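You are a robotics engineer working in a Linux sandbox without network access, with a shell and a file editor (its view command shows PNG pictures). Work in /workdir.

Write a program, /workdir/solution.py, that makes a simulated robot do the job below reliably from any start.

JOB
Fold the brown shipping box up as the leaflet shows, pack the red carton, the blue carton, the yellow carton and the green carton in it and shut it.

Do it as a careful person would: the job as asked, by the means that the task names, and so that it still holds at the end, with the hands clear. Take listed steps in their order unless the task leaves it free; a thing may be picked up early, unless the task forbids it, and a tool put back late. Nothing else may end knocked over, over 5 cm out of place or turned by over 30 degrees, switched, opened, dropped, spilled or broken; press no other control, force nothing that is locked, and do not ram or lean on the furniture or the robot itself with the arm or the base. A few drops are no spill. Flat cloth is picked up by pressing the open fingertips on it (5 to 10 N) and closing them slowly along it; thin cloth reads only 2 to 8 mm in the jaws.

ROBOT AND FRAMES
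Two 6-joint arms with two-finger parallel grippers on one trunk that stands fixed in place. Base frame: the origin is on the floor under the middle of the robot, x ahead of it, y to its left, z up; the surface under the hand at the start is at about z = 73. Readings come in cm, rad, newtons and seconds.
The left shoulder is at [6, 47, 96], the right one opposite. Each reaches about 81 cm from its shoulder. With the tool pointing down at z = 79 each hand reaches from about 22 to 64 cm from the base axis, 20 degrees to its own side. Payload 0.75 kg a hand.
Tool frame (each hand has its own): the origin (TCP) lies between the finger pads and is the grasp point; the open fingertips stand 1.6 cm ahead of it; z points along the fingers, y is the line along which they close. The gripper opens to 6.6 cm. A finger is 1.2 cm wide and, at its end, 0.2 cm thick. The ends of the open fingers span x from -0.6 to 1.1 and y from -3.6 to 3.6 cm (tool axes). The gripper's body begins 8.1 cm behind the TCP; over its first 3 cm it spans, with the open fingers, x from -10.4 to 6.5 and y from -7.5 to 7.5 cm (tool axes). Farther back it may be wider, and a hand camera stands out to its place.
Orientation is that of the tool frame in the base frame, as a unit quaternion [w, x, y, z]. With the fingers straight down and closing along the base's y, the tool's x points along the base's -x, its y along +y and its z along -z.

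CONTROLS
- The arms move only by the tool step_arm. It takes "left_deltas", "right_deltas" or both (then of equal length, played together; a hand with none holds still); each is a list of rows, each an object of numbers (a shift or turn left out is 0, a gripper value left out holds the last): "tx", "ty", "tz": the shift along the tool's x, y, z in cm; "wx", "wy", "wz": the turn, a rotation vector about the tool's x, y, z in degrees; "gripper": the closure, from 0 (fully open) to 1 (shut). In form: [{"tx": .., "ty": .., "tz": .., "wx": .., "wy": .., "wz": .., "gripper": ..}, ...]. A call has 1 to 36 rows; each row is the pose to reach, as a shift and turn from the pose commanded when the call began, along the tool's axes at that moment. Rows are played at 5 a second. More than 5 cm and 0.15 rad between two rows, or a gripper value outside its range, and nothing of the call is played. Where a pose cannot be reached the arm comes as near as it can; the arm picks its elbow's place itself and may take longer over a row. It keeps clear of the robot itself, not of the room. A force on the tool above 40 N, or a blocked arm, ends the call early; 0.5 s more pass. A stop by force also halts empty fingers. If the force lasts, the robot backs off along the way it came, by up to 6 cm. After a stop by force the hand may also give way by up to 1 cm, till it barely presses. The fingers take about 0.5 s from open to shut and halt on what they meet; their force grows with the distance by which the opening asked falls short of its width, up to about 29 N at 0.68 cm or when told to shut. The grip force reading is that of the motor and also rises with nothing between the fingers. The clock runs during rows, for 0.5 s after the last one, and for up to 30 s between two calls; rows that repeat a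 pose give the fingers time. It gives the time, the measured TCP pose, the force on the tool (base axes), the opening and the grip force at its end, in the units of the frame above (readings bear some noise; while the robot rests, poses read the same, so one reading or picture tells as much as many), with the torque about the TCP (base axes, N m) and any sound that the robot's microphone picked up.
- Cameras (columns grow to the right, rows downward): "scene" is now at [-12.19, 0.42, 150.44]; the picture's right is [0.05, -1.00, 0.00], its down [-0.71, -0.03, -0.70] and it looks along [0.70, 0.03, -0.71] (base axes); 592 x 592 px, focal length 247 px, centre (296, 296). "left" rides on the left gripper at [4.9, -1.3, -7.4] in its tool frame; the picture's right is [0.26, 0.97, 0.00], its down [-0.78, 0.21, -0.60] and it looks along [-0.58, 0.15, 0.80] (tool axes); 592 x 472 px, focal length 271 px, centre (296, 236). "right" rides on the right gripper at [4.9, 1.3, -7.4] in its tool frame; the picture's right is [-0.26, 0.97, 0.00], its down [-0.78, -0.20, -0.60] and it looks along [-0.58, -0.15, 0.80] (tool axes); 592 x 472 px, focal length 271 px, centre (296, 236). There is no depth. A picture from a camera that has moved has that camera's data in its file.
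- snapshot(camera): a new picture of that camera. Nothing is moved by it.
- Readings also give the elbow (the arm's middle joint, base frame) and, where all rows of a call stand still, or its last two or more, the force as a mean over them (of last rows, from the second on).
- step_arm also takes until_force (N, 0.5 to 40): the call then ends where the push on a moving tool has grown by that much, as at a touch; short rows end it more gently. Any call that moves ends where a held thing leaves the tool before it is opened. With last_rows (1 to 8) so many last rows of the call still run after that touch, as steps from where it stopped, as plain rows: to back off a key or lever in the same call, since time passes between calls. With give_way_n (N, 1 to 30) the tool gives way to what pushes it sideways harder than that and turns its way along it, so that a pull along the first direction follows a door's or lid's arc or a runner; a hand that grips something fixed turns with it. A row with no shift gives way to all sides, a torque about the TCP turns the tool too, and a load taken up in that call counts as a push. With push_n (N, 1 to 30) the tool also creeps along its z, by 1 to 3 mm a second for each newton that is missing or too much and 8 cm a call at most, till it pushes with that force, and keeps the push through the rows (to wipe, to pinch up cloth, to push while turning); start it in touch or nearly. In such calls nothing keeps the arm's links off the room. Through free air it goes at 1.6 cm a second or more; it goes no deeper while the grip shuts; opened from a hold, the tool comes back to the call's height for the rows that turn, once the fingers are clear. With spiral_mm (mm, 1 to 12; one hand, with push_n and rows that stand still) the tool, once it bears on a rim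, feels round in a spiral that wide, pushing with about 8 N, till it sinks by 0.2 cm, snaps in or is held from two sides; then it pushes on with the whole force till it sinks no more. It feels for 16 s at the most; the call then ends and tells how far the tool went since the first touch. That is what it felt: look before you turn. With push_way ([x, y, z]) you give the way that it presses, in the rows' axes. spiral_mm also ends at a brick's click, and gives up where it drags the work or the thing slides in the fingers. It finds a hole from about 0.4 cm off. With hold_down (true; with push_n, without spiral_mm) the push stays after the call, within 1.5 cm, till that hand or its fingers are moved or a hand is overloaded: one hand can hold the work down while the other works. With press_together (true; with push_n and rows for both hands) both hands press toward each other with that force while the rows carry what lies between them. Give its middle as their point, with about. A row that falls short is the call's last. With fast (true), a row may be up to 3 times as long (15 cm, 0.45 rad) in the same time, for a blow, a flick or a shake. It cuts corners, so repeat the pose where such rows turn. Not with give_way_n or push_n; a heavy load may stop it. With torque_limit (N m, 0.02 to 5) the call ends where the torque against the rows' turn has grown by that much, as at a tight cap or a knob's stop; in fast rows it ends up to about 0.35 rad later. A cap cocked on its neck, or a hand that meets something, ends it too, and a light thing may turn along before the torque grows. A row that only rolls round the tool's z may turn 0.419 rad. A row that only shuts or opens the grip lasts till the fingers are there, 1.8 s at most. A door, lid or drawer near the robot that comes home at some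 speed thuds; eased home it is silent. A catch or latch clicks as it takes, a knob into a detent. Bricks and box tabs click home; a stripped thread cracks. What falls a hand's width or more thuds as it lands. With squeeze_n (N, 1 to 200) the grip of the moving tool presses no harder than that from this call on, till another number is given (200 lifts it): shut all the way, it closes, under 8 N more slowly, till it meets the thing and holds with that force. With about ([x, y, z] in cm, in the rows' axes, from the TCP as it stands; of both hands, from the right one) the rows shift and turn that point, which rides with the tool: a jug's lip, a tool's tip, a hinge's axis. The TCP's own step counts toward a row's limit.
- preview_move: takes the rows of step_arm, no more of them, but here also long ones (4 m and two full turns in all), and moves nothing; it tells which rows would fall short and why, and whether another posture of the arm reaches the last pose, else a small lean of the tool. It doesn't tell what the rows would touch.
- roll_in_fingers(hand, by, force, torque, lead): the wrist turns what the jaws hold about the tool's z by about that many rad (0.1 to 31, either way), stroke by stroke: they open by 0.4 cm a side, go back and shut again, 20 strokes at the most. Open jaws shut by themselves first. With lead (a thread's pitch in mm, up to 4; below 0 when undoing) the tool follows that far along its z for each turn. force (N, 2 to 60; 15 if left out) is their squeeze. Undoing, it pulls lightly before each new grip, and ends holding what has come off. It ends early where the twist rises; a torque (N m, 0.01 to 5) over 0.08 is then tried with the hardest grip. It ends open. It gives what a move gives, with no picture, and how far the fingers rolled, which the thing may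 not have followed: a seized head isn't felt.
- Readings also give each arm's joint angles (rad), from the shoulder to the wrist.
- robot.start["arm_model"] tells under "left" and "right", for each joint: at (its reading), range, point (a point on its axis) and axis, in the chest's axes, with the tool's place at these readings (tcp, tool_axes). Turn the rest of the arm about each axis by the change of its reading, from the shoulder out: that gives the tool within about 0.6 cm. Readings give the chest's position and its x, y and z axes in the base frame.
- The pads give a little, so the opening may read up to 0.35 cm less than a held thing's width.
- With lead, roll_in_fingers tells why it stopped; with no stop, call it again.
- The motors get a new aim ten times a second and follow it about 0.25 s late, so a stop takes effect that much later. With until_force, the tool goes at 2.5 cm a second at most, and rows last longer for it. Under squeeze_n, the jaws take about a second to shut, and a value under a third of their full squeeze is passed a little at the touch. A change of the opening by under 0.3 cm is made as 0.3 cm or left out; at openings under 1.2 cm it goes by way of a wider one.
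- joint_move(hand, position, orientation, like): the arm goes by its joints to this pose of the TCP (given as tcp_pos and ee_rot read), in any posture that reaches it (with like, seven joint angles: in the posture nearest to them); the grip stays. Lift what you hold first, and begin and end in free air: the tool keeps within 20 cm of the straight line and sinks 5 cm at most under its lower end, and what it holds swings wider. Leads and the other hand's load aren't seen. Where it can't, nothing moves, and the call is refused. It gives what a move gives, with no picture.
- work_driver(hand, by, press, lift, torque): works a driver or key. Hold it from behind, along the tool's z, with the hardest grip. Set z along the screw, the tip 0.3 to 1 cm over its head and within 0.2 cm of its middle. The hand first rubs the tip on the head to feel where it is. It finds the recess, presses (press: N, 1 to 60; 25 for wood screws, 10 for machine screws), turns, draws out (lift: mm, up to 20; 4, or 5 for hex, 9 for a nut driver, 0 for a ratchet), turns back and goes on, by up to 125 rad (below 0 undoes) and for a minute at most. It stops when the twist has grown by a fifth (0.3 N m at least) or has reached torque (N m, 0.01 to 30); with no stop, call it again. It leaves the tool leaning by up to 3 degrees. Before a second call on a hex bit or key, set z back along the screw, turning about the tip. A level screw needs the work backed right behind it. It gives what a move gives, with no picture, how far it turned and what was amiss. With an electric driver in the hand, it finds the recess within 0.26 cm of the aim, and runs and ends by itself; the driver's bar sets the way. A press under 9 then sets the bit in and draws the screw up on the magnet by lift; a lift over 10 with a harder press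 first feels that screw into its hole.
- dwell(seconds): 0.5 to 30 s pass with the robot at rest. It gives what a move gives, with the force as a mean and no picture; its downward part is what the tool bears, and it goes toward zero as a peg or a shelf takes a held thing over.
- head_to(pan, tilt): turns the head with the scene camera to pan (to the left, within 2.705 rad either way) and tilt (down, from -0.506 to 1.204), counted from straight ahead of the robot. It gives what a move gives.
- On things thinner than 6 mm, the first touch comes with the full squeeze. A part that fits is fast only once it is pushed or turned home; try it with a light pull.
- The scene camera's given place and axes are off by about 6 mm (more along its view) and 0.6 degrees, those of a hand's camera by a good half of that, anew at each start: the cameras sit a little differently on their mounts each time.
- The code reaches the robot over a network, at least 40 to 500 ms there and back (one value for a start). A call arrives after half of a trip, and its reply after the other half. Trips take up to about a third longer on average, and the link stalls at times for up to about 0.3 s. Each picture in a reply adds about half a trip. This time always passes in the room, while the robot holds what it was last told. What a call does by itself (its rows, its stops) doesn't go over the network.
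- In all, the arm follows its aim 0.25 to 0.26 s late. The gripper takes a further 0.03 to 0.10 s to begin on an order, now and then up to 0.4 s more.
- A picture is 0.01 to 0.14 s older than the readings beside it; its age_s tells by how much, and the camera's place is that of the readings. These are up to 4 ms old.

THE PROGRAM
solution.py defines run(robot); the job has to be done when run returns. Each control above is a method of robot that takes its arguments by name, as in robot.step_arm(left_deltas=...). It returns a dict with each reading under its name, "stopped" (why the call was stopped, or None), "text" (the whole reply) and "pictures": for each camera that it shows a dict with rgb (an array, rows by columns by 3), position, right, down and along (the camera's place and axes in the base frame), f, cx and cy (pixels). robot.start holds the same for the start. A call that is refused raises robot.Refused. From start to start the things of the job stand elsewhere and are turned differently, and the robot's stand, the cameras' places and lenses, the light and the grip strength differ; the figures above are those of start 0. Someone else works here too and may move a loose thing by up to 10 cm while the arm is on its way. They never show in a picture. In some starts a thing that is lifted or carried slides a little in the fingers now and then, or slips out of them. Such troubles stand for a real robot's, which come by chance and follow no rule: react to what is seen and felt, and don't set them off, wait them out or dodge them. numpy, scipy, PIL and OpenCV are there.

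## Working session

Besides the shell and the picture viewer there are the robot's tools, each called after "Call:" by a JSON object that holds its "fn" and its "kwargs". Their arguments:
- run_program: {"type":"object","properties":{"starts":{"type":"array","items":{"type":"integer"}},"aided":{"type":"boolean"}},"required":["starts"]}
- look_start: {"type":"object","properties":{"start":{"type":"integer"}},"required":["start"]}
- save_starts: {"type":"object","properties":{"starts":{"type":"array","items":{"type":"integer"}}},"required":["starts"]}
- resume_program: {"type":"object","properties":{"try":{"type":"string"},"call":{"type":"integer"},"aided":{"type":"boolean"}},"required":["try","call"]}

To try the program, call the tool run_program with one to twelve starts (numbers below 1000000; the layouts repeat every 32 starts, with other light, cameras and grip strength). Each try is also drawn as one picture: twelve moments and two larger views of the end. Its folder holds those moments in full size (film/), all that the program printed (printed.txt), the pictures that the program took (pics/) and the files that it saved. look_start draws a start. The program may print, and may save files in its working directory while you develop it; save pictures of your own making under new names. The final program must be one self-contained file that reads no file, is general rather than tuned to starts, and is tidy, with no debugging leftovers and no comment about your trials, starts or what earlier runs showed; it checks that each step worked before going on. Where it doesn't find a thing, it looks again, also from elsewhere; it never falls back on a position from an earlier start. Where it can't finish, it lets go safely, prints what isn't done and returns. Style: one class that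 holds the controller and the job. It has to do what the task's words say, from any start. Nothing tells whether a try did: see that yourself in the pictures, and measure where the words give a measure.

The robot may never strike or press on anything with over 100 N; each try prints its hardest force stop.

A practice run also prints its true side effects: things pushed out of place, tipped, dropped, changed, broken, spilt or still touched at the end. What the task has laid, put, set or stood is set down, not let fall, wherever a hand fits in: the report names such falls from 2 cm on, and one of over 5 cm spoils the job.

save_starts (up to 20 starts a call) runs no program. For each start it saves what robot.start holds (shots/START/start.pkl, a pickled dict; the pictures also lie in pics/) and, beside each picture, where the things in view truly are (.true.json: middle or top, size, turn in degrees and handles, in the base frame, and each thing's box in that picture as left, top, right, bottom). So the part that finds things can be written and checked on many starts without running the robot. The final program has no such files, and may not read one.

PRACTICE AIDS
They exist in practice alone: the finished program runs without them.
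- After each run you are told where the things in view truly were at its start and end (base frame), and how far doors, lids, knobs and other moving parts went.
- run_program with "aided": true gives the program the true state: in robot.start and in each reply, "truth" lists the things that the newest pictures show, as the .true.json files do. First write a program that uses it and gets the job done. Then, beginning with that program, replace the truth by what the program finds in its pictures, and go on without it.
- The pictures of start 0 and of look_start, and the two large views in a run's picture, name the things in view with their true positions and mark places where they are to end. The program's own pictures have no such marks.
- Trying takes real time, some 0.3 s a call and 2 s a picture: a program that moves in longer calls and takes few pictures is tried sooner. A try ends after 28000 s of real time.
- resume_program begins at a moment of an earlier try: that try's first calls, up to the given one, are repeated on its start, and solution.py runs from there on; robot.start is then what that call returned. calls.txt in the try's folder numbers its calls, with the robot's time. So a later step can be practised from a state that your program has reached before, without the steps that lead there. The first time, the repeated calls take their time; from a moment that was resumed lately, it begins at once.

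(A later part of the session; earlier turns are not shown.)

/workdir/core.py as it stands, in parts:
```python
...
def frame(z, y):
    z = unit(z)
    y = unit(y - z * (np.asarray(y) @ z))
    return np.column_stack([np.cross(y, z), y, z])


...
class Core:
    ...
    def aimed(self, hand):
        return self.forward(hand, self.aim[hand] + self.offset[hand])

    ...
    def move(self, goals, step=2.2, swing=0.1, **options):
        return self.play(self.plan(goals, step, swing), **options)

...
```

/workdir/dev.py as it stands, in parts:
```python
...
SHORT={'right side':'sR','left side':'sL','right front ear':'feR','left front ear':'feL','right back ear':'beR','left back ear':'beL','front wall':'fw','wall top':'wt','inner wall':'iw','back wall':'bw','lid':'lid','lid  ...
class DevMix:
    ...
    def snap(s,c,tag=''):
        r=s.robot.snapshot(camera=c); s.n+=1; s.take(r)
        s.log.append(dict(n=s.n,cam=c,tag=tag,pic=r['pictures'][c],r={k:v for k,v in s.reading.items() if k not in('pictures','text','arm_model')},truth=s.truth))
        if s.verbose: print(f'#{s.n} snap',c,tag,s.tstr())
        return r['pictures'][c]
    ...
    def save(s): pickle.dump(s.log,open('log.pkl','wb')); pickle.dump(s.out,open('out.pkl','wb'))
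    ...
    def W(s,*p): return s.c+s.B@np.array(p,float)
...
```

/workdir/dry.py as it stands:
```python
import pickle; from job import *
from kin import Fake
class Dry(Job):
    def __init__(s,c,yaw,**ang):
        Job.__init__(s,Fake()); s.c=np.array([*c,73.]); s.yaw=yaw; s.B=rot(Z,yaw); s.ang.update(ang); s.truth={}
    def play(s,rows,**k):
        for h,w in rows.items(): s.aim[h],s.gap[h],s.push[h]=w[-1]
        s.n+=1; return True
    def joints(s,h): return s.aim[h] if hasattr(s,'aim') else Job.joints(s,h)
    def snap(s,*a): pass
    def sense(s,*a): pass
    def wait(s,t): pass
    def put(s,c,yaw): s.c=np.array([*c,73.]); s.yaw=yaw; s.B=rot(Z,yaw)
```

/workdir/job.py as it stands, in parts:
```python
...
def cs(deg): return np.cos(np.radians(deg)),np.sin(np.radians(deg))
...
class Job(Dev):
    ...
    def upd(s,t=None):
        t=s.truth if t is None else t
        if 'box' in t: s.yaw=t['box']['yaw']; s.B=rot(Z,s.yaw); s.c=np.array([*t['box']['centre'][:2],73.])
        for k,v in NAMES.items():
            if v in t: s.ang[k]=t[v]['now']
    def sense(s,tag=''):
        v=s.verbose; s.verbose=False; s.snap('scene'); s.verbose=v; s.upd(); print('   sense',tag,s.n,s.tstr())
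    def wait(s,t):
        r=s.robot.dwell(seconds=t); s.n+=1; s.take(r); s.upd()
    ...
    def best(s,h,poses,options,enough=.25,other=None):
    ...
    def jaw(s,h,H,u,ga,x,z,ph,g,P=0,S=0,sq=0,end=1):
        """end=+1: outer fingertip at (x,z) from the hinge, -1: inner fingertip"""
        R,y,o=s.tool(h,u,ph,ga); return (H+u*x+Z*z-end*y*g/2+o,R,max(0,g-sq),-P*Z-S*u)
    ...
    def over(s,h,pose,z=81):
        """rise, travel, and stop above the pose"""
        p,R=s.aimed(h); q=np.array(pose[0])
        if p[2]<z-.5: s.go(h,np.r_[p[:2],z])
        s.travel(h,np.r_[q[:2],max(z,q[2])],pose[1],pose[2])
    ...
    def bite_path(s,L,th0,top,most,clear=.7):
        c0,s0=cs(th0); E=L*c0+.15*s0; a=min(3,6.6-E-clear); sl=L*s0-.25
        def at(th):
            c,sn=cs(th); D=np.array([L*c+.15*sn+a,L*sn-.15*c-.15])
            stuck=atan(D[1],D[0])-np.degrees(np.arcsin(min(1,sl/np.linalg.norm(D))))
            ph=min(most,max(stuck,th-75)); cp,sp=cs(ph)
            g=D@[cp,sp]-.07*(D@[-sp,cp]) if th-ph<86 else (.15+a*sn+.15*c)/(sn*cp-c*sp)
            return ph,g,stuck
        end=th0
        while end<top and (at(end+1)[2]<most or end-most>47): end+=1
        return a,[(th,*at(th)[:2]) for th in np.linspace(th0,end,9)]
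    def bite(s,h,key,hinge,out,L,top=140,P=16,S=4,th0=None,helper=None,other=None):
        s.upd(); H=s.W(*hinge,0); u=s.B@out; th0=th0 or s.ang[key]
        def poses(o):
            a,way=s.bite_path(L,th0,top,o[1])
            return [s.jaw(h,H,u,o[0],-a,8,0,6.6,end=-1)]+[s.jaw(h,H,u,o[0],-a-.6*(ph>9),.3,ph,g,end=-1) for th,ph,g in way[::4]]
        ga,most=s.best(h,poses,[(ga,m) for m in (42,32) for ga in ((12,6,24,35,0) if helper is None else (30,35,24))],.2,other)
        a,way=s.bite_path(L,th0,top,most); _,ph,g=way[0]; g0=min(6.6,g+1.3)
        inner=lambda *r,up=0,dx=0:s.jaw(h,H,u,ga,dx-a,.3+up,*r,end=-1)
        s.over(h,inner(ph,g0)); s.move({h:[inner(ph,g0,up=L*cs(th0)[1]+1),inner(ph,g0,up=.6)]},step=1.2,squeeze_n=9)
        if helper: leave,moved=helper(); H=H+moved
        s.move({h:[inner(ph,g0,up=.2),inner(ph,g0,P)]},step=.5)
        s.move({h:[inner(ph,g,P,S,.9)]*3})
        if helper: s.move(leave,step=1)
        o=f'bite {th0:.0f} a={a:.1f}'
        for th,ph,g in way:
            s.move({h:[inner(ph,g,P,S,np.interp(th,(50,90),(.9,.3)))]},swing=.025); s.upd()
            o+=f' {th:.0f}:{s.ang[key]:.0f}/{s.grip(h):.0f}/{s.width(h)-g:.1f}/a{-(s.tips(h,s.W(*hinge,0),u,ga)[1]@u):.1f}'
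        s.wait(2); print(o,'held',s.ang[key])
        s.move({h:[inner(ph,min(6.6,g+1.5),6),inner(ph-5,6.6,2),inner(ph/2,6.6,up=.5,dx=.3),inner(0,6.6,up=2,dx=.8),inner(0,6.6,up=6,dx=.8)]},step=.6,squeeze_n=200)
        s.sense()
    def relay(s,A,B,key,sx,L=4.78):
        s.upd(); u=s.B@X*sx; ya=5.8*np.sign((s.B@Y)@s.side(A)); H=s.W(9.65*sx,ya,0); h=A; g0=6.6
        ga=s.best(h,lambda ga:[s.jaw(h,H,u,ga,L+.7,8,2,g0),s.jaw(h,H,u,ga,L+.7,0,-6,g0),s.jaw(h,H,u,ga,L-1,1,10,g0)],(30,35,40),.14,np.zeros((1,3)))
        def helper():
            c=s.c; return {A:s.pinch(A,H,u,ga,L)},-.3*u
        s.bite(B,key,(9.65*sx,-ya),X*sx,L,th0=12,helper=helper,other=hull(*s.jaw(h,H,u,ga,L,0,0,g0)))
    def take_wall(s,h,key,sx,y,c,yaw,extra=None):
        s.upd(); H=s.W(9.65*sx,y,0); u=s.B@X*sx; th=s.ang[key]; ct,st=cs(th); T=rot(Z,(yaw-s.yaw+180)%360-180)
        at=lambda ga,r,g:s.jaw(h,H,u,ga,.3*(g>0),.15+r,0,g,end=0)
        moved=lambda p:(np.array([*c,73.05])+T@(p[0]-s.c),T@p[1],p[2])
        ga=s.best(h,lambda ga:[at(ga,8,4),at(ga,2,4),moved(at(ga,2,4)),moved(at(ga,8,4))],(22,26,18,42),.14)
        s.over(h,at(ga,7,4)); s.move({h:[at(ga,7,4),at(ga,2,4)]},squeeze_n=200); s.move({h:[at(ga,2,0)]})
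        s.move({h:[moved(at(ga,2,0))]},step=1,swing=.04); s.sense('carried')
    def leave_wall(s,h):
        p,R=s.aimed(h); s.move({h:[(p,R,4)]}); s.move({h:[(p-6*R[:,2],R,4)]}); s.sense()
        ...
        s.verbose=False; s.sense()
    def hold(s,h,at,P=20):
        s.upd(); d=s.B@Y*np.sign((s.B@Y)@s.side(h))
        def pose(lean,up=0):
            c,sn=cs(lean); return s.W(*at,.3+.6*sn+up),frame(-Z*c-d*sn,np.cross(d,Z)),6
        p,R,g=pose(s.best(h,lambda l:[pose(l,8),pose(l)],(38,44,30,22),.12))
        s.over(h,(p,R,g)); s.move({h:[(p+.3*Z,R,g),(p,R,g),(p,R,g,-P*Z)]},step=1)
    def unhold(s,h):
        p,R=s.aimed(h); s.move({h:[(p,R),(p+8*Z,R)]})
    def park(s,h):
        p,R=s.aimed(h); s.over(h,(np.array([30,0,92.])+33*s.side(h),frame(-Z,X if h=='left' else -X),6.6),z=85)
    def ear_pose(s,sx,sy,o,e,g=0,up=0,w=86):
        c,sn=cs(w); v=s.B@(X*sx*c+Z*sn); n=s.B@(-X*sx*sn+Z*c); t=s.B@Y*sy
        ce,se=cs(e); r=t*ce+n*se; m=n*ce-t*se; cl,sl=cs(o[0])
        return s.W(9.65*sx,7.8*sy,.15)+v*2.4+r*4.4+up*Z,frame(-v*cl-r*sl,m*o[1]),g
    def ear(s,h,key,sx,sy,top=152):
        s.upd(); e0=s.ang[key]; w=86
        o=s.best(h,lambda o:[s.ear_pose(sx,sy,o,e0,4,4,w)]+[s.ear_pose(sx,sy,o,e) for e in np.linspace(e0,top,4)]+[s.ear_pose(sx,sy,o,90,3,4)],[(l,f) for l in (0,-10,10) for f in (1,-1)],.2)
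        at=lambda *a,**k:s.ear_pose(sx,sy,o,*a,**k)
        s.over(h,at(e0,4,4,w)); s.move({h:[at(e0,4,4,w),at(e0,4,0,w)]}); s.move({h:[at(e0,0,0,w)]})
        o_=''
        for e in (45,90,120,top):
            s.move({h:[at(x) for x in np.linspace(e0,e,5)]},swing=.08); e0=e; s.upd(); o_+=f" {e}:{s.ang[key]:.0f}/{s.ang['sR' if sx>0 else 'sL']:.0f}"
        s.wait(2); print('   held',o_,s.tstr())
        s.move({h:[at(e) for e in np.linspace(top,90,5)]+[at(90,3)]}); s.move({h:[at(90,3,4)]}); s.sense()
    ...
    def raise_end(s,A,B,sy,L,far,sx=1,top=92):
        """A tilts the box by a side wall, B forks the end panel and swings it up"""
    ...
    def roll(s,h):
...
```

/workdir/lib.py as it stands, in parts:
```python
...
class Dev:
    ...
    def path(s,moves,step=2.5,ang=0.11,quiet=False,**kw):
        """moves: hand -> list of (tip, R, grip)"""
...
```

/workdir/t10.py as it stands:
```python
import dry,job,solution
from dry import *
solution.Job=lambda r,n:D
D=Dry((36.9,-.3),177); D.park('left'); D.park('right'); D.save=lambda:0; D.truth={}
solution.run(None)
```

Call:
{"fn": "resume_program", "kwargs": {"try": "044_start0", "call": 236, "aided": true}}

```text
start 0: the program ran to its end; ended at 519 s after 18 calls; force stops 0; side effects: spares parcel front is still touched; spares parcel inner is still touched; picture: runs/048_start0/film.png
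truly, at the start (base frame, cm): brown shipping box middle [43.1, 3.1, 73.1], turned 161.0 degrees; red carton middle [51.0, 33.5, 74.2], turned -124.0 degrees; brown shipping box inside top [43.1, 3.0, 73.3], turned 161.0 degrees; blue carton middle [40.9, 43.4, 74.2], turned 110.0 degrees; yellow carton middle [37.6, -35.3, 73.9], turned 110.0 degrees; green carton middle [61.9, -40.6, 74.1], turned -74.0 degrees; brown shipping box lid middle [36.3, -16.4, 73.1], turned to 0.0 degrees (shut 90.0, open 0.0); brown shipping box back wall middle [39.6, -6.9, 73.1], turned to -0.0 degrees (shut 90.0, open 0.0); brown shipping box left lid wing middle [46.6, -20.3, 73.1], turned to 0.0 degrees (shut 90.0, open 0.0); brown shipping box right front ear middle [35.3, 17.2, 73.1], turned to -0.0 degrees (shut 90.0, open 0.0); brown shipping box lid flap middle [33.1, -25.4, 73.1], turned to 0.0 degrees (shut 90.0, open 0.0); brown shipping box left back ear middle [51.0, -10.8, 73.1], turned to 0.0 degrees (shut 90.0, open 0.0); brown shipping box right lid wing middle [25.8, -13.0, 73.1], turned to 0.0 degrees (shut 90.0, open 0.0); brown shipping box wall top middle [47.5, 15.7, 73.1], turned to -0.0 degrees (shut 90.0, open 0.0); brown shipping box front wall middle [46.6, 13.1, 73.1], turned to -0.0 degrees (shut 90.0, open 0.0); brown shipping box inner wall middle [48.4, 18.2, 73.1], turned to -0.0 degrees (shut 90.0, open 0.0)
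truly, at the end (base frame, cm): brown shipping box middle [36.2, 0.6, 73.1], turned 176.0 degrees; red carton middle [51.0, 33.5, 74.2], turned -124.0 degrees; brown shipping box inside top [36.2, 0.4, 73.3], turned 176.0 degrees; blue carton middle [40.9, 43.4, 74.2], turned 110.0 degrees; yellow carton middle [37.4, -36.2, 73.9], turned 111.0 degrees; green carton middle [61.9, -40.6, 74.1], turned -74.0 degrees; brown shipping box inner wall middle [36.7, 7.7, 75.9], turned to 105.4 degrees (shut 90.0, open 0.0); brown shipping box front wall middle [36.7, 8.8, 75.6], turned to 89.2 degrees (shut 90.0, open 0.0); brown shipping box wall top middle [36.7, 8.5, 78.1], turned to 64.7 degrees (shut 90.0, open 0.0); brown shipping box left back ear middle [42.7, -7.9, 75.6], turned to 84.3 degrees (shut 90.0, open 0.0); brown shipping box left side middle [45.9, 0.0, 75.6], turned to 88.5 degrees (shut 90.0, open 0.0); brown shipping box right side middle [26.5, 1.2, 75.6], turned to 88.5 degrees (shut 90.0, open 0.0); brown shipping box back wall middle [35.5, -10.0, 73.1], turned to 0.0 degrees (shut 90.0, open 0.0); brown shipping box left lid wing middle [45.9, -21.0, 73.2], turned to 1.1 degrees (shut 90.0, open 0.0); brown shipping box lid middle [34.9, -20.0, 73.1], turned to -0.0 degrees (shut 90.0, open 0.0); box leaflet middle [74.5, -12.3, 86.3], turned -99.0 degrees
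truly, parts that move: brown shipping box lid turns from 90 (shut) to 0 (open) degrees: 0 at the start, -0.2 to 0 on the way, -0 at the end; brown shipping box back wall turns from 90 (shut) to 0 (open) degrees: -0 at the start, -1.1 to -0 on the way, 0 at the end; brown shipping box left lid wing turns from 90 (shut) to 0 (open) degrees: 0 at the start, 0 to 1.1 on the way, 1.1 at the end; brown shipping box right front ear turns from 90 (shut) to 0 (open) degrees: -0 at the start, -0 to -0 on the way, -0 at the end; brown shipping box lid flap turns from 90 (shut) to 0 (open) degrees: 0 at the start, 0 to 0 on the way, 0 at the end; brown shipping box left back ear turns from 90 (shut) to 0 (open) degrees: 0 at the start, 0 to 85.9 on the way, 84.3 at the end; brown shipping box right lid wing turns from 90 (shut) to 0 (open) degrees: 0 at the start, 0 to 0.5 on the way, 0.5 at the end; brown shipping box wall top turns from 90 (shut) to 0 (open) degrees: -0 at the start, -0 to 71.3 on the way, 64.7 at the end
 fw=90 wt=70 iw=110
#242 R[10.39  4.    3.84] e[ 0.56 -0.    0.09] F[7. 8. 5.] w0.0/20 | [36.8, -0.3, 73.2] 177.0 t0 sR=92 sL=88 beR=86 beL=84 fw=90 wt=70 iw=110
#243 R[10.32  4.08  3.71] e[ 1.19  0.08 -0.04] F[13. 12.  7.] w0.0/20 | [36.9, -0.2, 73.1] 177.0 t0 sR=92 sL=88 beR=86 beL=84 fw=90 wt=70 iw=110
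      {'sR': 91.6, 'sL': 88.4, 'fw': 90.0, 'wt': 70.4, 'iw': 109.7}
#244 R[9.87 4.14 3.73] e[ 1.24  0.13 -0.02] F[13. 11.  5.] w0.0/20 | [37.2, 0.0, 73.1] 179.0 t0 sR=92 sL=88 beR=86 beL=84 fw=90 wt=70 iw=110
      {'sR': 91.6, 'sL': 88.4, 'fw': 90.0, 'wt': 70.4, 'iw': 109.7}
#245 R[10.77  3.89  9.51] e[-0.06 -0.11  0.26] F[ 1.  0. -4.] w0.0/20 | [37.2, 0.0, 73.2] 179.0 t0 sR=92 sL=88 beR=86 beL=84 fw=90 wt=70 iw=110
      {'sR': 91.6, 'sL': 88.4, 'fw': 90.0, 'wt': 70.5, 'iw': 109.6}
#246 R[10.85  4.01 10.15] e[0.02 0.01 0.15] F[ 1. -0. -4.] w0.0/20 | [37.2, 0.0, 73.2] 179.0 t0 sR=92 sL=88 beR=86 beL=84 fw=90 wt=71 iw=110
#247 R[-11.13   4.16  10.02] e[-0.05  0.16  0.02] F[7. 6. 0.] w0.0/20 | [37.2, 0.0, 73.2] 179.0 t0 sR=92 sL=88 beR=86 beL=84 fw=90 wt=71 iw=109 wL=1
#248 R[-11.31   4.14   4.06] e[-0.22  0.14  0.31] F[-3. -1.  2.] w0.0/20 | [37.2, 0.0, 73.2] 179.0 t0 sR=92 sL=88 beR=86 beL=84 fw=90 wt=71 iw=109 wL=1
#249 R[-10.63   4.36   3.97] e[-0.74  0.35  0.22] F[-11.  -5.  -1.] w0.0/20 | [36.9, -0.1, 73.1] 178.0 t0 sR=91 sL=92 beR=86 beL=84 fw=90 wt=71 iw=109 wL=1
#250 R[-10.15   4.61   3.9 ] e[-0.96  0.61  0.15] F[-12.  -3.  -2.] w0.0/20 | [36.6, -0.1, 73.2] 176.0 t0 sR=91 sL=92 beR=86 beL=84 fw=90 wt=71 iw=109 wL=1
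      {'sR': 91.4, 'sL': 91.6, 'fw': 90.0, 'wt': 70.9, 'iw': 109.2}
#251 R[-9.93  4.72  3.87] e[-1.25  0.72  0.12] F[-13.  -3.  -2.] w0.0/21 | [36.4, -0.1, 73.2] 176.0 t0 sR=91 sL=92 beR=86 beL=84 fw=90 wt=71 iw=109 wL=1
      {'sR': 91.4, 'sL': 91.6, 'fw': 90.0, 'wt': 71.0, 'iw': 109.1}
#252 R[-10.74   4.14   8.98] e[ 0.15  0.14 -0.27] F[ 2.  1. -3.] w0.0/20 | [36.4, -0.1, 73.2] 176.0 t0 sR=91 sL=92 beR=86 beL=84 fw=90 wt=71 iw=109 wL=1
      {'sR': 91.3, 'sL': 91.6, 'fw': 89.9, 'wt': 71.0, 'iw': 109.1}
#253 L[-0.27 -8.5   2.81] e[-0.21  0.08  0.81] F[-3.  1. 22.] w0.8/19 | [36.4, -0.1, 73.2] 176.0 t1 sR=91 sL=92 beR=86 beL=84 fw=90 wt=71 iw=109 bw=-1 wL=1
      {'sR': 91.3, 'sL': 91.6, 'fw': 89.9, 'wt': 71.3, 'iw': 108.8}
#254 L[ 0.3  -8.8   1.69] e[ 0.36 -0.22 -0.32] F[-1.  1.  4.] w1.5/3 | [36.2, 0.6, 73.1] 176.0 t0 sR=88 sL=88 beR=85 beL=84 fw=89 wt=65 iw=105 wL=1
      {'sR': 88.5, 'sL': 88.5, 'fw': 89.2, 'wt': 64.7, 'iw': 105.4}
```

```bash
cd /workdir && cat > solution.py <<'E'
import sys; sys.path.insert(0,'/workdir')
from job import *
def run(robot):
    d=Job(robot,'048_start0'); h='left'; r='right'
    def fine(): print('     ',{v:d.truth[k]['now'] for k,v in SHORT.items() if k in d.truth and v in('sR','sL','feR','feL','fw','wt','iw')})
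    try:
        d.verbose=True
        p,R=d.aimed(h); d.move({h:[(p+.5*Z,R,0)]*2}); d.upd(); fine()
        u=-d.B@Y; H=d.W(-7,-8.15,0)
        at=lambda o,z,P=0:d.jaw(r,H,u,o,-.5,z,o[2] if 0 else 35,0,P,end=0)
        o=d.best(r,lambda o:[at(o,8),at(o,5)],[(l,f) for l in (0,-15,15) for f in (1,-1)],.2)
        d.over(r,at(o,8),z=83); d.move({r:[at(o,6),at(o,5.3)]},step=.5); fine()
        for P in (10,20,30): d.move({r:[at(o,5.1,P)]*2}); fine()
        d.move({h:[(p+.5*Z,R,1)]*2}); fine(); d.move({h:[(p+.5*Z,R,0)]*2}); fine()
        d.move({r:[at(o,6),at(o,9)]}); fine()
        d.move({h:[(p+.5*Z,R,3)]*2}); fine()
    finally: d.save()
E
python3 t10.py | grep -v '{}'
```

```text
   option (15, 1) [ 0.19  0.19 -1.5  -1.42  0.29]
```

Call:
{"fn": "resume_program", "kwargs": {"try": "048_start0", "call": 253, "aided": true}}

```text
start 0: the program crashed; ended at 519 s after 1 calls; force stops 0; side effects: spares parcel front is still touched; spares parcel inner is still touched; picture: runs/049_start0/film.png
truly, at the start (base frame, cm): brown shipping box middle [43.1, 3.1, 73.1], turned 161.0 degrees; red carton middle [51.0, 33.5, 74.2], turned -124.0 degrees; brown shipping box inside top [43.1, 3.0, 73.3], turned 161.0 degrees; blue carton middle [40.9, 43.4, 74.2], turned 110.0 degrees; yellow carton middle [37.6, -35.3, 73.9], turned 110.0 degrees; green carton middle [61.9, -40.6, 74.1], turned -74.0 degrees; brown shipping box lid middle [36.3, -16.4, 73.1], turned to 0.0 degrees (shut 90.0, open 0.0); brown shipping box back wall middle [39.6, -6.9, 73.1], turned to -0.0 degrees (shut 90.0, open 0.0); brown shipping box left lid wing middle [46.6, -20.3, 73.1], turned to 0.0 degrees (shut 90.0, open 0.0); brown shipping box right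 front ear middle [35.3, 17.2, 73.1], turned to -0.0 degrees (shut 90.0, open 0.0); brown shipping box lid flap middle [33.1, -25.4, 73.1], turned to 0.0 degrees (shut 90.0, open 0.0); brown shipping box left back ear middle [51.0, -10.8, 73.1], turned to 0.0 degrees (shut 90.0, open 0.0); brown shipping box right lid wing middle [25.8, -13.0, 73.1], turned to 0.0 degrees (shut 90.0, open 0.0); brown shipping box wall top middle [47.5, 15.7, 73.1], turned to -0.0 degrees (shut 90.0, open 0.0); brown shipping box front wall middle [46.6, 13.1, 73.1], turned to -0.0 degrees (shut 90.0, open 0.0); brown shipping box inner wall middle [48.4, 18.2, 73.1], turned to -0.0 degrees (shut 90.0, open 0.0)
truly, at the end (base frame, cm): brown shipping box middle [36.2, 0.0, 73.2], turned 176.0 degrees; red carton middle [51.0, 33.5, 74.2], turned -124.0 degrees; brown shipping box inside top [36.2, -0.2, 73.3], turned 176.0 degrees; blue carton middle [40.9, 43.4, 74.2], turned 110.0 degrees; yellow carton middle [37.4, -36.2, 73.9], turned 111.0 degrees; green carton middle [61.9, -40.6, 74.1], turned -74.0 degrees; brown shipping box wall top middle [36.7, 7.8, 78.1], turned to 71.2 degrees (shut 90.0, open 0.0); brown shipping box inner wall middle [36.7, 7.5, 75.8], turned to 109.0 degrees (shut 90.0, open 0.0); brown shipping box front wall middle [36.8, 8.1, 75.6], turned to 89.9 degrees (shut 90.0, open 0.0); brown shipping box left side middle [45.8, -0.7, 75.6], turned to 91.5 degrees (shut 90.0, open 0.0); brown shipping box left back ear middle [42.5, -8.6, 75.5], turned to 84.3 degrees (shut 90.0, open 0.0); brown shipping box right side middle [26.6, 0.6, 75.6], turned to 91.3 degrees (shut 90.0, open 0.0); brown shipping box back wall middle [35.5, -10.6, 73.2], turned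 to -0.1 degrees (shut 90.0, open 0.0); brown shipping box left lid wing middle [45.8, -21.7, 73.2], turned to 1.1 degrees (shut 90.0, open 0.0); brown shipping box lid middle [34.8, -20.6, 73.2], turned to -0.0 degrees (shut 90.0, open 0.0); box leaflet middle [74.5, -12.3, 86.3], turned -99.0 degrees
truly, parts that move: brown shipping box lid turns from 90 (shut) to 0 (open) degrees: 0 at the start, -0.2 to 0 on the way, -0 at the end; brown shipping box back wall turns from 90 (shut) to 0 (open) degrees: -0 at the start, -1.1 to -0 on the way, -0.1 at the end; brown shipping box left lid wing turns from 90 (shut) to 0 (open) degrees: 0 at the start, 0 to 1.1 on the way, 1.1 at the end; brown shipping box right front ear turns from 90 (shut) to 0 (open) degrees: -0 at the start, -0 to -0 on the way, -0 at the end; brown shipping box lid flap turns from 90 (shut) to 0 (open) degrees: 0 at the start, 0 to 0 on the way, 0 at the end; brown shipping box left back ear turns from 90 (shut) to 0 (open) degrees: 0 at the start, 0 to 85.9 on the way, 84.3 at the end; brown shipping box right lid wing turns from 90 (shut) to 0 (open) degrees: 0 at the start, 0 to 0.5 on the way, 0.5 at the end; brown shipping box wall top turns from 90 (shut) to 0 (open) degrees: -0 at the start, -0 to 71.3 on the way, 71.2 at the end
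#254 L[-0.26 -8.32  2.87] e[0.06 0.08 0.36] F[-1.  2. -3.] w0.8/20 | [36.2, 0.0, 73.2] 176.0 t0 sR=91 sL=92 beR=86 beL=84 fw=90 wt=71 iw=109 wL=1
      {'sR': 91.3, 'sL': 91.5, 'fw': 89.9, 'wt': 71.2, 'iw': 108.9}
   option (15, 1) [-0.16 -0.16 -0.16 -0.16 -0.16 -0.16]
       (0, 1) j1=0.25 b17.8 h0.2 | j1=0.20 b17.8 h0.1
       (0, -1) j1=0.25 b13.6 h0.2 | j1=0.20 b13.6 h0.1
       (-15, 1) j1=0.03 b20.4 h0.2 | j1=0.00! b20.5 h0.3
       (-15, -1) j1=0.03 b17.0 h0.2 | j1=0.00! b17.1 h0.2
       (15, 1) j1=0.36 b14.2 h0.2 | j1=0.30 b14.2 h0.2
       (15, -1) j1=0.36 b10.0 h0.2 | j1=0.30 b9.9 h0.2
Traceback (most recent call last):
  File "solution.py", line 11, in run
    o=d.best(r,lambda o:[at(o,8),at(o,5)],[(l,f) for l in (0,-15,15) for f in (1,-1)],.2)
  File "/workdir/job.py", line 30, in best
    if ms[k]<0: raise Failure('no option')
                ^^^^^^^^^^^^^^^^^^^^^^^^^^
core.Failure: no option
```

```bash
cd /workdir && cat > t10.py <<'E'
import sys,dry,job,solution,pickle
from dry import *
run,call=sys.argv[1],int(sys.argv[2])
D=Dry((36.9,-.3),177); D.save=lambda:0
D.out=[o for o in pickle.load(open(f'runs/{run}/out.pkl','rb')) if o['n']<=call]
for o in D.out: D.upd(o['truth'])
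for k,v in D.out[-1]['state'].items(): setattr(D,k,v)
solution.Job=lambda r,n:D
solution.run(None)
E
sed -i 's/H=d.W(-7,-8.15,0)/H=d.W(8.3,-8.15,0)/; s/o\[2\] if 0 else 35/45/; s/for l in (0,-15,15)/for l in (0,-15,-25,15,25)/' solution.py; python3 t10.py 048_start0 253 | grep -v '{}'
```

```text
   option (15, -1) [-0.17 -0.48 -0.16 -0.16 -0.16 -0.16 -2.06 -0.1  -2.54 -0.16]
       (0, 1) j4=0.26 b2.6 h0.1 | j4=0.25 b2.5 h0.3
       (0, -1) j5=0.00! b3.0 h0.1 | j5=0.00! b1.2 h0.2
       (-15, 1) j1=0.45 b5.0 h0.2 | j1=0.38 b5.0 h0.1
       (-15, -1) j5=0.00 b4.2 h0.2 | j5=0.00! b2.2 h0.3
       (-25, 1) j1=0.36 b6.8 h0.2 | j1=0.30 b6.7 h0.1
       (-25, -1) j5=0.03 b5.3 h0.2 | j5=0.00! b3.9 h0.1
       (15, 1) j4=0.00! b0.5 h0.9 | j5=0.00! b-0.7 h0.3
       (15, -1) j4=0.00 b1.0 h0.7 | j4=0.05 b-2.0 h0.7
       (25, 1) j5=0.00! b-0.7 h1.5 | j5=0.00! b-1.6 h1.2
       (25, -1) j4=0.23 b-0.5 h1.4 | j4=0.26 b-3.5 h1.8Traceback (most recent call last):
  File "/workdir/t10.py", line 9, in <module>
    solution.run(None)
    ~~~~~~~~~~~~^^^^^^
  File "/workdir/solution.py", line 11, in run
    o=d.best(r,lambda o:[at(o,8),at(o,5)],[(l,f) for l in (0,-15,-25,15,25) for f in (1,-1)],.2)
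  File "/workdir/job.py", line 30, in best
    if ms[k]<0: raise Failure('no option')
                ^^^^^^^^^^^^^^^^^^^^^^^^^^
core.Failure: no option
```

```bash
cd /workdir && python3 - <<'E'
s=open('job.py').read()
old=s[s.index("        s.move({h:[inner(ph,min(6.6,g+1.5),6)"):s.index("    def relay")]
new='''        if th>125:
            def top(th,ph,g,P=0,r=3.7):
                c,sn=cs(th); return s.jaw(h,H,u,ga,r*c+.15*sn,.15+r*sn-.15*c,ph,g,P)
            v=s.verbose; s.verbose=True
            s.move({h:[top(135,ph,2,2),top(137,20,3,3),top(140,0,5,5)]},step=.6,squeeze_n=200)
            for t,P in ((148,12),(155,20),(160,27)): s.move({h:[top(t,0,5,P)]*2},step=.6)
            s.wait(2); print('pressed',s.ang[key])
            s.move({h:[top(150,0,5),top(130,0,5),top(105,0,5),top(80,0,5),top(80,0,5,r=8)]},step=.6); s.verbose=v
        else: s.move({h:[inner(ph,min(6.6,g+1.5),6),inner(ph-5,6.6,2),inner(ph/2,6.6,up=.5,dx=.3),inner(0,6.6,up=2,dx=.8),inner(0,6.6,up=6,dx=.8)]},step=.6,squeeze_n=200)
        s.sense()
'''
s=s.replace(old,new)
open('job.py','w').write(s)
E
cat > solution.py <<'E'
import sys; sys.path.insert(0,'/workdir')
from job import *
def run(robot):
    d=Job(robot,'040_start0')
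    try:
        d.park('right'); d.bite('left','sL',(-9.65,-5),-X,4.78); d.bite('left','sR',(9.65,-5),X,4.78); d.park('left'); d.sense()
    finally: d.save()
E
python3 t10.py 040_start0 127 | grep -v '{}'
```

```text
   option (12, 42) [0.25]
bite 78 a=3.0 78:78/0/2.5/a4.3 86:78/0/2.6/a4.3 94:78/0/2.7/a4.3 102:78/0/2.8/a4.3 109:78/0/3.0/a4.3 117:78/0/3.3/a4.3 125:78/0/3.9/a4.5 133:78/0/4.3/a4.7 140:78/0/4.6/a4.8 held 78.3
pressed 78.3
   option (12, 42) [0.27]
bite 81 a=3.0 81:81/0/2.5/a4.3 89:81/0/2.6/a4.3 96:81/0/2.7/a4.3 103:81/0/2.8/a4.3 111:81/0/3.0/a4.3 118:81/0/3.3/a4.3 125:81/0/3.9/a4.6 133:81/0/4.3/a4.7 140:81/0/4.6/a4.8 held 81.2
pressed 81.2
```

Call:
{"fn": "resume_program", "kwargs": {"try": "040_start0", "call": 127, "aided": true}}

```text
start 0: the program ran to its end; ended at 348 s after 48 calls; force stops 0; side effects: none; picture: runs/050_start0/film.png
truly, at the start (base frame, cm): brown shipping box middle [43.1, 3.1, 73.1], turned 161.0 degrees; red carton middle [51.0, 33.5, 74.2], turned -124.0 degrees; brown shipping box inside top [43.1, 3.0, 73.3], turned 161.0 degrees; blue carton middle [40.9, 43.4, 74.2], turned 110.0 degrees; yellow carton middle [37.6, -35.3, 73.9], turned 110.0 degrees; green carton middle [61.9, -40.6, 74.1], turned -74.0 degrees; brown shipping box lid middle [36.3, -16.4, 73.1], turned to 0.0 degrees (shut 90.0, open 0.0); brown shipping box back wall middle [39.6, -6.9, 73.1], turned to -0.0 degrees (shut 90.0, open 0.0); brown shipping box left lid wing middle [46.6, -20.3, 73.1], turned to 0.0 degrees (shut 90.0, open 0.0); brown shipping box right front ear middle [35.3, 17.2, 73.1], turned to -0.0 degrees (shut 90.0, open 0.0); brown shipping box lid flap middle [33.1, -25.4, 73.1], turned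 to 0.0 degrees (shut 90.0, open 0.0); brown shipping box left back ear middle [51.0, -10.8, 73.1], turned to 0.0 degrees (shut 90.0, open 0.0); brown shipping box right lid wing middle [25.8, -13.0, 73.1], turned to 0.0 degrees (shut 90.0, open 0.0); brown shipping box wall top middle [47.5, 15.7, 73.1], turned to -0.0 degrees (shut 90.0, open 0.0); brown shipping box front wall middle [46.6, 13.1, 73.1], turned to -0.0 degrees (shut 90.0, open 0.0); brown shipping box inner wall middle [48.4, 18.2, 73.1], turned to -0.0 degrees (shut 90.0, open 0.0)
truly, at the end (base frame, cm): brown shipping box middle [38.2, 5.6, 73.1], turned -177.0 degrees; red carton middle [51.0, 33.5, 74.2], turned -124.0 degrees; brown shipping box inside top [38.2, 5.5, 73.3], turned -177.0 degrees; blue carton middle [40.9, 43.4, 74.2], turned 110.0 degrees; yellow carton middle [37.6, -35.3, 73.9], turned 110.0 degrees; green carton middle [61.9, -40.6, 74.1], turned -74.0 degrees; brown shipping box inner wall middle [37.4, 21.6, 73.2], turned to 0.1 degrees (shut 90.0, open 0.0); brown shipping box lid flap middle [39.6, -24.6, 73.2], turned to 0.4 degrees (shut 90.0, open 0.0); brown shipping box right front ear middle [27.6, 15.9, 75.5], turned to -4.8 degrees (shut 90.0, open 0.0); brown shipping box wall top middle [37.6, 18.9, 73.2], turned to 0.1 degrees (shut 90.0, open 0.0); brown shipping box right lid wing middle [28.1, -15.8, 73.2], turned to 0.5 degrees (shut 90.0, open 0.0); brown shipping box front wall middle [37.7, 16.2, 73.2], turned to 0.0 degrees (shut 90.0, open 0.0); brown shipping box lid middle [39.2, -15.0, 73.1], turned to 0.0 degrees (shut 90.0, open 0.0); brown shipping box left front ear middle [47.7, 16.8, 75.5], turned to 0.0 degrees (shut 90.0, open 0.0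); brown shipping box right side middle [28.3, 5.2, 75.6], turned to 84.1 degrees (shut 90.0, open 0.0); brown shipping box right back ear middle [28.6, -5.4, 75.5], turned to -4.7 degrees (shut 90.0, open 0.0)
truly, parts that move: brown shipping box lid turns from 90 (shut) to 0 (open) degrees: 0 at the start, 0 to 0 on the way, 0 at the end; brown shipping box back wall turns from 90 (shut) to 0 (open) degrees: -0 at the start, -0 to -0 on the way, 0 at the end; brown shipping box left lid wing turns from 90 (shut) to 0 (open) degrees: 0 at the start, 0 to 1.3 on the way, 1.3 at the end; brown shipping box right front ear turns from 90 (shut) to 0 (open) degrees: -0 at the start, -18.4 to -0 on the way, -4.8 at the end; brown shipping box lid flap turns from 90 (shut) to 0 (open) degrees: 0 at the start, 0 to 0.5 on the way, 0.4 at the end; brown shipping box left back ear turns from 90 (shut) to 0 (open) degrees: 0 at the start, -8.7 to 0 on the way, 0 at the end; brown shipping box right lid wing turns from 90 (shut) to 0 (open) degrees: 0 at the start, 0 to 0.6 on the way, 0.5 at the end; brown shipping box wall top turns from 90 (shut) to 0 (open) degrees: -0 at the start, -0 to 0.1 on the way, 0.1 at the end
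   option (12, 42) [0.25]
bite 78 a=3.0 78:83/0/-0.5/a3.4 86:90/0/-0.4/a3.4 94:98/0/-0.3/a3.4 102:104/0/-0.2/a3.3 109:113/0/-0.3/a3.3 117:122/0/-0.5/a3.2 125:131/0/-0.6/a3.1 133:136/2/-0.3/a3.1 140:137/5/-0.2/a3.1 held 138.8
#145 L[-4.47 -4.95  2.34] e[ 0.24 -0.05 -0.43] F[ 4. -4.  0.] w4.9/0 | [35.3, 6.0, 73.2] -173.0 t0 sR=81 sL=82 feR=-4 beR=-4
#146 L[-3.65 -5.44  1.21] e[ 0.74 -0.55 -1.16] F[ 0. -1.  2.] w5.0/0 | [35.0, 6.0, 73.1] -173.0 t0 sR=81 sL=82 feR=-4 beR=-4
#147 L[-3.17 -5.75  0.24] e[ 0.99 -0.85 -1.73] F[-2.  0.  6.] w4.9/0 | [34.8, 5.9, 73.1] -172.0 t0 sR=81 sL=82 feR=-4 beR=-4
#148 L[-3.13 -5.74  0.22] e[ 0.89 -0.84 -1.47] F[-5.  0. 22.] w4.9/0 | [34.8, 5.9, 73.1] -172.0 t0 sR=81 sL=82 feR=-4 beR=-4
pressed 82.2
#150 L[-13.14  -4.11   7.92] e[-0.05 -0.04 -0.21] F[-0. -1. -3.] w4.9/0 | [34.8, 6.0, 73.1] -173.0 t0 sR=81 sL=81 feR=-4
   sense  151 [34.8, 6.0, 73.1] -173.0 t0 sR=81 sL=81 feR=-4
   option (12, 42) [0.26]
bite 81 a=3.0 81:87/0/-0.5/a2.9 88:94/0/-0.5/a3.1 96:100/0/-0.4/a3.1 103:107/0/-0.3/a3.1 111:112/0/-0.1/a3.2 118:123/0/-0.4/a3.2 126:134/0/-0.4/a3.2 133:138/2/-0.2/a3.1 141:142/6/-0.1/a3.0 held 142.8
#166 L[ 4.6  -5.56  2.5 ] e[-0.01 -0.35 -0.27] F[-4.  4. -3.] w4.9/0 | [37.9, 5.7, 73.2] -177.0 t0 sR=84 sL=81 feR=-5 beR=-5
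#167 L[ 4.48 -5.72  1.59] e[ 0.2  -0.51 -0.77] F[ 2. -3.  2.] w4.9/0 | [38.0, 5.7, 73.2] -177.0 t0 sR=84 sL=81 feR=-5 beR=-5
#168 L[ 4.47 -6.16  0.54] e[ 0.41 -0.95 -1.43] F[ 1. -2.  3.] w4.9/0 | [38.0, 5.7, 73.2] -177.0 t0 sR=84 sL=81 feR=-5 beR=-5
#169 L[ 4.41 -6.2   0.44] e[ 0.49 -1.   -1.24] F[ 4. -4. 14.] w4.9/0 | [38.0, 5.7, 73.1] -177.0 t0 sR=84 sL=81 feR=-5 beR=-5
pressed 84.1
#171 L[12.16 -4.81  8.34] e[-0.04  0.04  0.21] F[ 0. -1. -3.] w4.9/0 | [38.2, 5.6, 73.1] -177.0 t0 sR=84 sL=81 feR=-5 beR=-5
   sense  172 [38.2, 5.6, 73.1] -177.0 t0 sR=84 sL=81 feR=-5 beR=-5
   sense  175 [38.2, 5.6, 73.1] -177.0 t0 sR=84 feR=-5 beR=-5
```

```bash
cd /workdir && python3 - <<'E'
s=open('job.py').read()
old=s[s.index("        if th>125:"):s.index("    def relay")]
new='''        s.move({h:[inner(ph,min(6.6,g+1.5),10),inner(ph,min(6.6,g+3),8),inner(ph-5,6.6,2),inner(ph/2,6.6,up=.5,dx=.3),inner(0,6.6,up=2,dx=.8),inner(0,6.6,up=6,dx=.8)]},step=.6,squeeze_n=200)
        s.sense()
'''
s=s.replace(old,new)
s=s.replace("a=min(3,6.6-E-clear)","a=min(5.2,6.6-E-clear)")
s=s.replace("s.move({h:[inner(ph,g,P,S,np.interp(th,(50,90),(.9,.3)))]},swing=.025)","s.move({h:[inner(ph,g,np.interp(th,(120,145),(P,26)),S,np.interp(th,(50,90,125,145),(.9,.3,.3,.6)))]},swing=.025,squeeze_n=9 if th<125 else 20)")
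open('job.py','w').write(s)
E
sed -i 's/4.78)/4.78,top=156)/g' solution.py; python3 t10.py 040_start0 127 | grep -v '{}' | cut -c1-60
```

```text
   option (12, 42) [0.24]
bite 78 a=4.8 78:78/0/0.7/a5.2 88:78/0/0.8/a5.2 98:78/0/1.0/
   option (12, 42) [0.23]
bite 81 a=5.0 81:81/0/0.5/a5.3 91:81/0/0.6/a5.4 100:81/0/0.9
```

Call:
{"fn": "resume_program", "kwargs": {"try": "040_start0", "call": 127, "aided": true}}

```text
start 0: the program ran to its end; ended at 334 s after 42 calls; force stops 0; side effects: none; picture: runs/051_start0/film.png
truly, at the start (base frame, cm): brown shipping box middle [43.1, 3.1, 73.1], turned 161.0 degrees; red carton middle [51.0, 33.5, 74.2], turned -124.0 degrees; brown shipping box inside top [43.1, 3.0, 73.3], turned 161.0 degrees; blue carton middle [40.9, 43.4, 74.2], turned 110.0 degrees; yellow carton middle [37.6, -35.3, 73.9], turned 110.0 degrees; green carton middle [61.9, -40.6, 74.1], turned -74.0 degrees; brown shipping box lid middle [36.3, -16.4, 73.1], turned to 0.0 degrees (shut 90.0, open 0.0); brown shipping box back wall middle [39.6, -6.9, 73.1], turned to -0.0 degrees (shut 90.0, open 0.0); brown shipping box left lid wing middle [46.6, -20.3, 73.1], turned to 0.0 degrees (shut 90.0, open 0.0); brown shipping box right front ear middle [35.3, 17.2, 73.1], turned to -0.0 degrees (shut 90.0, open 0.0); brown shipping box lid flap middle [33.1, -25.4, 73.1], turned to 0.0 degrees (shut 90.0, open 0.0); brown shipping box left back ear middle [51.0, -10.8, 73.1], turned to 0.0 degrees (shut 90.0, open 0.0); brown shipping box right lid wing middle [25.8, -13.0, 73.1], turned to 0.0 degrees (shut 90.0, open 0.0); brown shipping box wall top middle [47.5, 15.7, 73.1], turned to -0.0 degrees (shut 90.0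, open 0.0); brown shipping box front wall middle [46.6, 13.1, 73.1], turned to -0.0 degrees (shut 90.0, open 0.0); brown shipping box inner wall middle [48.4, 18.2, 73.1], turned to -0.0 degrees (shut 90.0, open 0.0)
truly, at the end (base frame, cm): brown shipping box middle [39.3, 6.3, 73.2], turned -178.0 degrees; red carton middle [51.0, 33.5, 74.2], turned -124.0 degrees; brown shipping box inside top [39.3, 6.1, 73.3], turned -178.0 degrees; blue carton middle [40.9, 43.4, 74.2], turned 110.0 degrees; yellow carton middle [37.6, -35.3, 73.9], turned 110.0 degrees; green carton middle [61.9, -40.6, 74.1], turned -74.0 degrees; brown shipping box inner wall middle [38.8, 22.3, 73.2], turned to 0.1 degrees (shut 90.0, open 0.0); brown shipping box right front ear middle [27.6, 16.0, 75.6], turned to -38.2 degrees (shut 90.0, open 0.0); brown shipping box lid flap middle [40.2, -24.0, 73.2], turned to 0.4 degrees (shut 90.0, open 0.0); brown shipping box wall top middle [38.9, 19.6, 73.2], turned to 0.1 degrees (shut 90.0, open 0.0); brown shipping box front wall middle [38.9, 16.8, 73.2], turned to 0.2 degrees (shut 90.0, open 0.0); brown shipping box right lid wing middle [28.9, -15.0, 73.2], turned to 0.6 degrees (shut 90.0, open 0.0); brown shipping box lid middle [39.9, -14.4, 73.1], turned to 0.0 degrees (shut 90.0, open 0.0); brown shipping box left front ear middle [50.2, 16.9, 75.5], turned to -32.5 degrees (shut 90.0, open 0.0); brown shipping box right side middle [29.7, 6.0, 75.6], turned to 92.8 degrees (shut 90.0, open 0.0); brown shipping box right back ear middle [28.4, -4.0, 75.6], turned to -38.1 degrees (shut 90.0, open 0.0)
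truly, parts that move: brown shipping box lid turns from 90 (shut) to 0 (open) degrees: 0 at the start, 0 to 0 on the way, 0 at the end; brown shipping box back wall turns from 90 (shut) to 0 (open) degrees: -0 at the start, -0 to 0.4 on the way, -0 at the end; brown shipping box left lid wing turns from 90 (shut) to 0 (open) degrees: 0 at the start, 0 to 1.2 on the way, 1.2 at the end; brown shipping box right front ear turns from 90 (shut) to 0 (open) degrees: -0 at the start, -71.6 to -0 on the way, -38.2 at the end; brown shipping box lid flap turns from 90 (shut) to 0 (open) degrees: 0 at the start, 0 to 0.5 on the way, 0.4 at the end; brown shipping box left back ear turns from 90 (shut) to 0 (open) degrees: 0 at the start, -65.2 to 0 on the way, -32.7 at the end; brown shipping box right lid wing turns from 90 (shut) to 0 (open) degrees: 0 at the start, 0 to 0.6 on the way, 0.6 at the end; brown shipping box wall top turns from 90 (shut) to 0 (open) degrees: -0 at the start, -0 to 0.1 on the way, 0.1 at the end
   option (12, 42) [0.24]
bite 78 a=4.8 78:85/0/-0.6/a5.1 88:94/0/-0.5/a5.2 98:102/0/-0.3/a5.2 108:112/0/-0.3/a5.1 117:125/0/-0.6/a5.0 127:133/0/-0.5/a4.9 137:142/2/-0.5/a4.8 147:146/4/-0.3/a4.6 156:150/10/-0.2/a4.5 held 157.1
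   sense  146 [38.0, 6.5, 73.1] -179.0 t0 sR=81 sL=90 feR=-4 feL=-33 beL=-33
   option (12, 42) [0.24]
  !! 160 stopped in row 1 (left hand): the held thing left the tool; the commanded pose is now the  []
  !! 161 stopped in row 2 (left hand): the held thing left the tool; the commanded pose is now the  []
  !! 162 stopped in row 1 (left hand): the held thing left the tool; the commanded pose is now the  []
bite 81 a=5.0 81:88/0/-0.6/a4.9 90:94/0/-0.4/a4.9 100:106/0/-0.5/a5.0 109:113/0/-0.2/a5.0 119:124/0/-0.3/a5.0 128:136/0/-0.6/a4.9 138:144/1/-0.6/a4.8 147:150/4/-0.4/a4.6 157:158/1/-0.6/a4.2 held 158.6
   sense  166 [39.3, 6.3, 73.2] -178.0 t0 sR=93 sL=90 feR=-38 feL=-32 beR=-38 beL=-33
   sense  169 [39.3, 6.3, 73.2] -178.0 t0 sR=93 feR=-38 feL=-32 beR=-38
```

```bash
cd /workdir && sed -i 's/def ear_pose(s,sx,sy,o,e,g=0,up=0,w=86)/def ear_pose(s,sx,sy,o,e,g=0,up=0,w=87)/; s/e0=s.ang\[key\]; w=86/e0=s.ang[key]; w=88/' job.py && cat > solution.py <<'E'
import sys; sys.path.insert(0,'/workdir')
from job import *
def run(robot):
    d=Job(robot,'051_start0')
    try:
        d.hold('right',(0,11.5))
        d.ear('left','feR',1,-1); d.ear('left','feL',-1,-1)
        d.park('left'); d.unhold('right')
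        d.take_wall('right','sR',1,3,(37.3,.6),177); d.leave_wall('right'); d.park('right')
        if not robot: d.put((37.3,.6),177)
        d.hold('left',(0,-11.5))
        d.ear('right','beR',1,1); d.ear('right','beL',-1,1)
        d.park('right'); d.unhold('left'); d.park('left'); d.sense()
        d.raise_end('right','left',-1,10,32.2)
        if not robot: d.ang['fw']=50
        d.park('left'); d.hold('right',(0,1.5),g=3); d.roll('left')
        p,R=d.aimed('left'); d.verbose=True; d.move({'left':[(p,R,3)]}); d.move({'left':[(p+7*Z,R,3)]})
        d.unhold('right'); d.sense(); d.snap('left')
    finally: d.save()
E
python3 - <<'E'
s=open('/workdir/job.py').read()
s=s.replace("def hold(s,h,at,P=20):","def hold(s,h,at,P=20,g=6):").replace("frame(-Z*c-d*sn,np.cross(d,Z)),6","frame(-Z*c-d*sn,np.cross(d,Z)),g")
open('/workdir/job.py','w').write(s)
E
python3 t10.py 051_start0 169 | grep -v '{}' | cut -c1-230
```

```text
   option 38 [0.42]
   option (-10, -1) [-0.68 -0.67 -0.68 -0.66 -0.69 -0.67]
       (0, 1) j4=0.70 b3.3 h12.9 | j4=0.57 b1.2 h12.9 | j4=0.61 b4.6 h12.2 | j1=0.64 b4.5 h10.9 | j5=0.00! b3.8 h7.9 | j1=0.72 b7.5 h10.6
       (0, -1) j5=0.10 b3.3 h16.2 | j5=0.14 b1.4 h16.5 | j5=0.00! b3.1 h15.6 | j5=0.00! b5.4 h11.5 | j1=0.59 b5.4 h4.1 | j1=0.72 b8.3 h10.6
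       (-10, 1) j1=0.78 b4.0 h10.9 | j1=0.69 b1.9 h10.6 | j1=0.69 b3.7 h10.9 | j4=0.59 b2.6 h11.3 | j5=0.00! b2.9 h9.8 | j4=0.69 b5.4 h11.0
       (-10, -1) j5=0.06 b4.0 h14.5 | j5=0.09 b1.9 h14.7 | j5=0.00! b3.4 h14.3 | j5=0.00! b4.8 h11.9 | j4=0.49 b4.6 h6.3 | j4=0.69 b6.6 h11.0
       (10, 1) j4=0.45 b2.8 h15.4 | j4=0.31 b0.5 h14.9 | j4=0.51 b5.5 h13.7 | j1=0.58 b6.6 h10.5 | j5=0.00! b4.8 h6.2 | j1=0.66 b9.1 h10.3
       (10, -1) j5=0.17 b2.8 h17.8 | j5=0.27 b0.8 h18.2 | j5=0.00! b3.3 h16.2 | j5=0.00! b6.8 h10.4 | j1=0.48 b6.2 h1.9 | j1=0.66 b10.0 h10.3Traceback (most recent call last):
  File "/workdir/t10.py", line 9, in <module>
    solution.run(None)
    ~~~~~~~~~~~~^^^^^^
  File "/workdir/solution.py", line 7, in run
    d.ear('left','feR',1,-1); d.ear('left','feL',-1,-1)
    ~~~~~^^^^^^^^^^^^^^^^^^^
  File "/workdir/job.py", line 146, in ear
    o=s.best(h,lambda o:[s.ear_pose(sx,sy,o,e0,4,4,w)]+[s.ear_pose(sx,sy,o,e) for e in np.linspace(e0,top,4)]+[s.ear_pose(sx,sy,o,90,3,4)],[(l,f) for l in (0,-10,10) for f in (1,-1)],.2)
  File "/workdir/job.py", line 30, in best
    if ms[k]<0: raise Failure('no option')
                ^^^^^^^^^^^^^^^^^^^^^^^^^^
core.Failure: no option
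```

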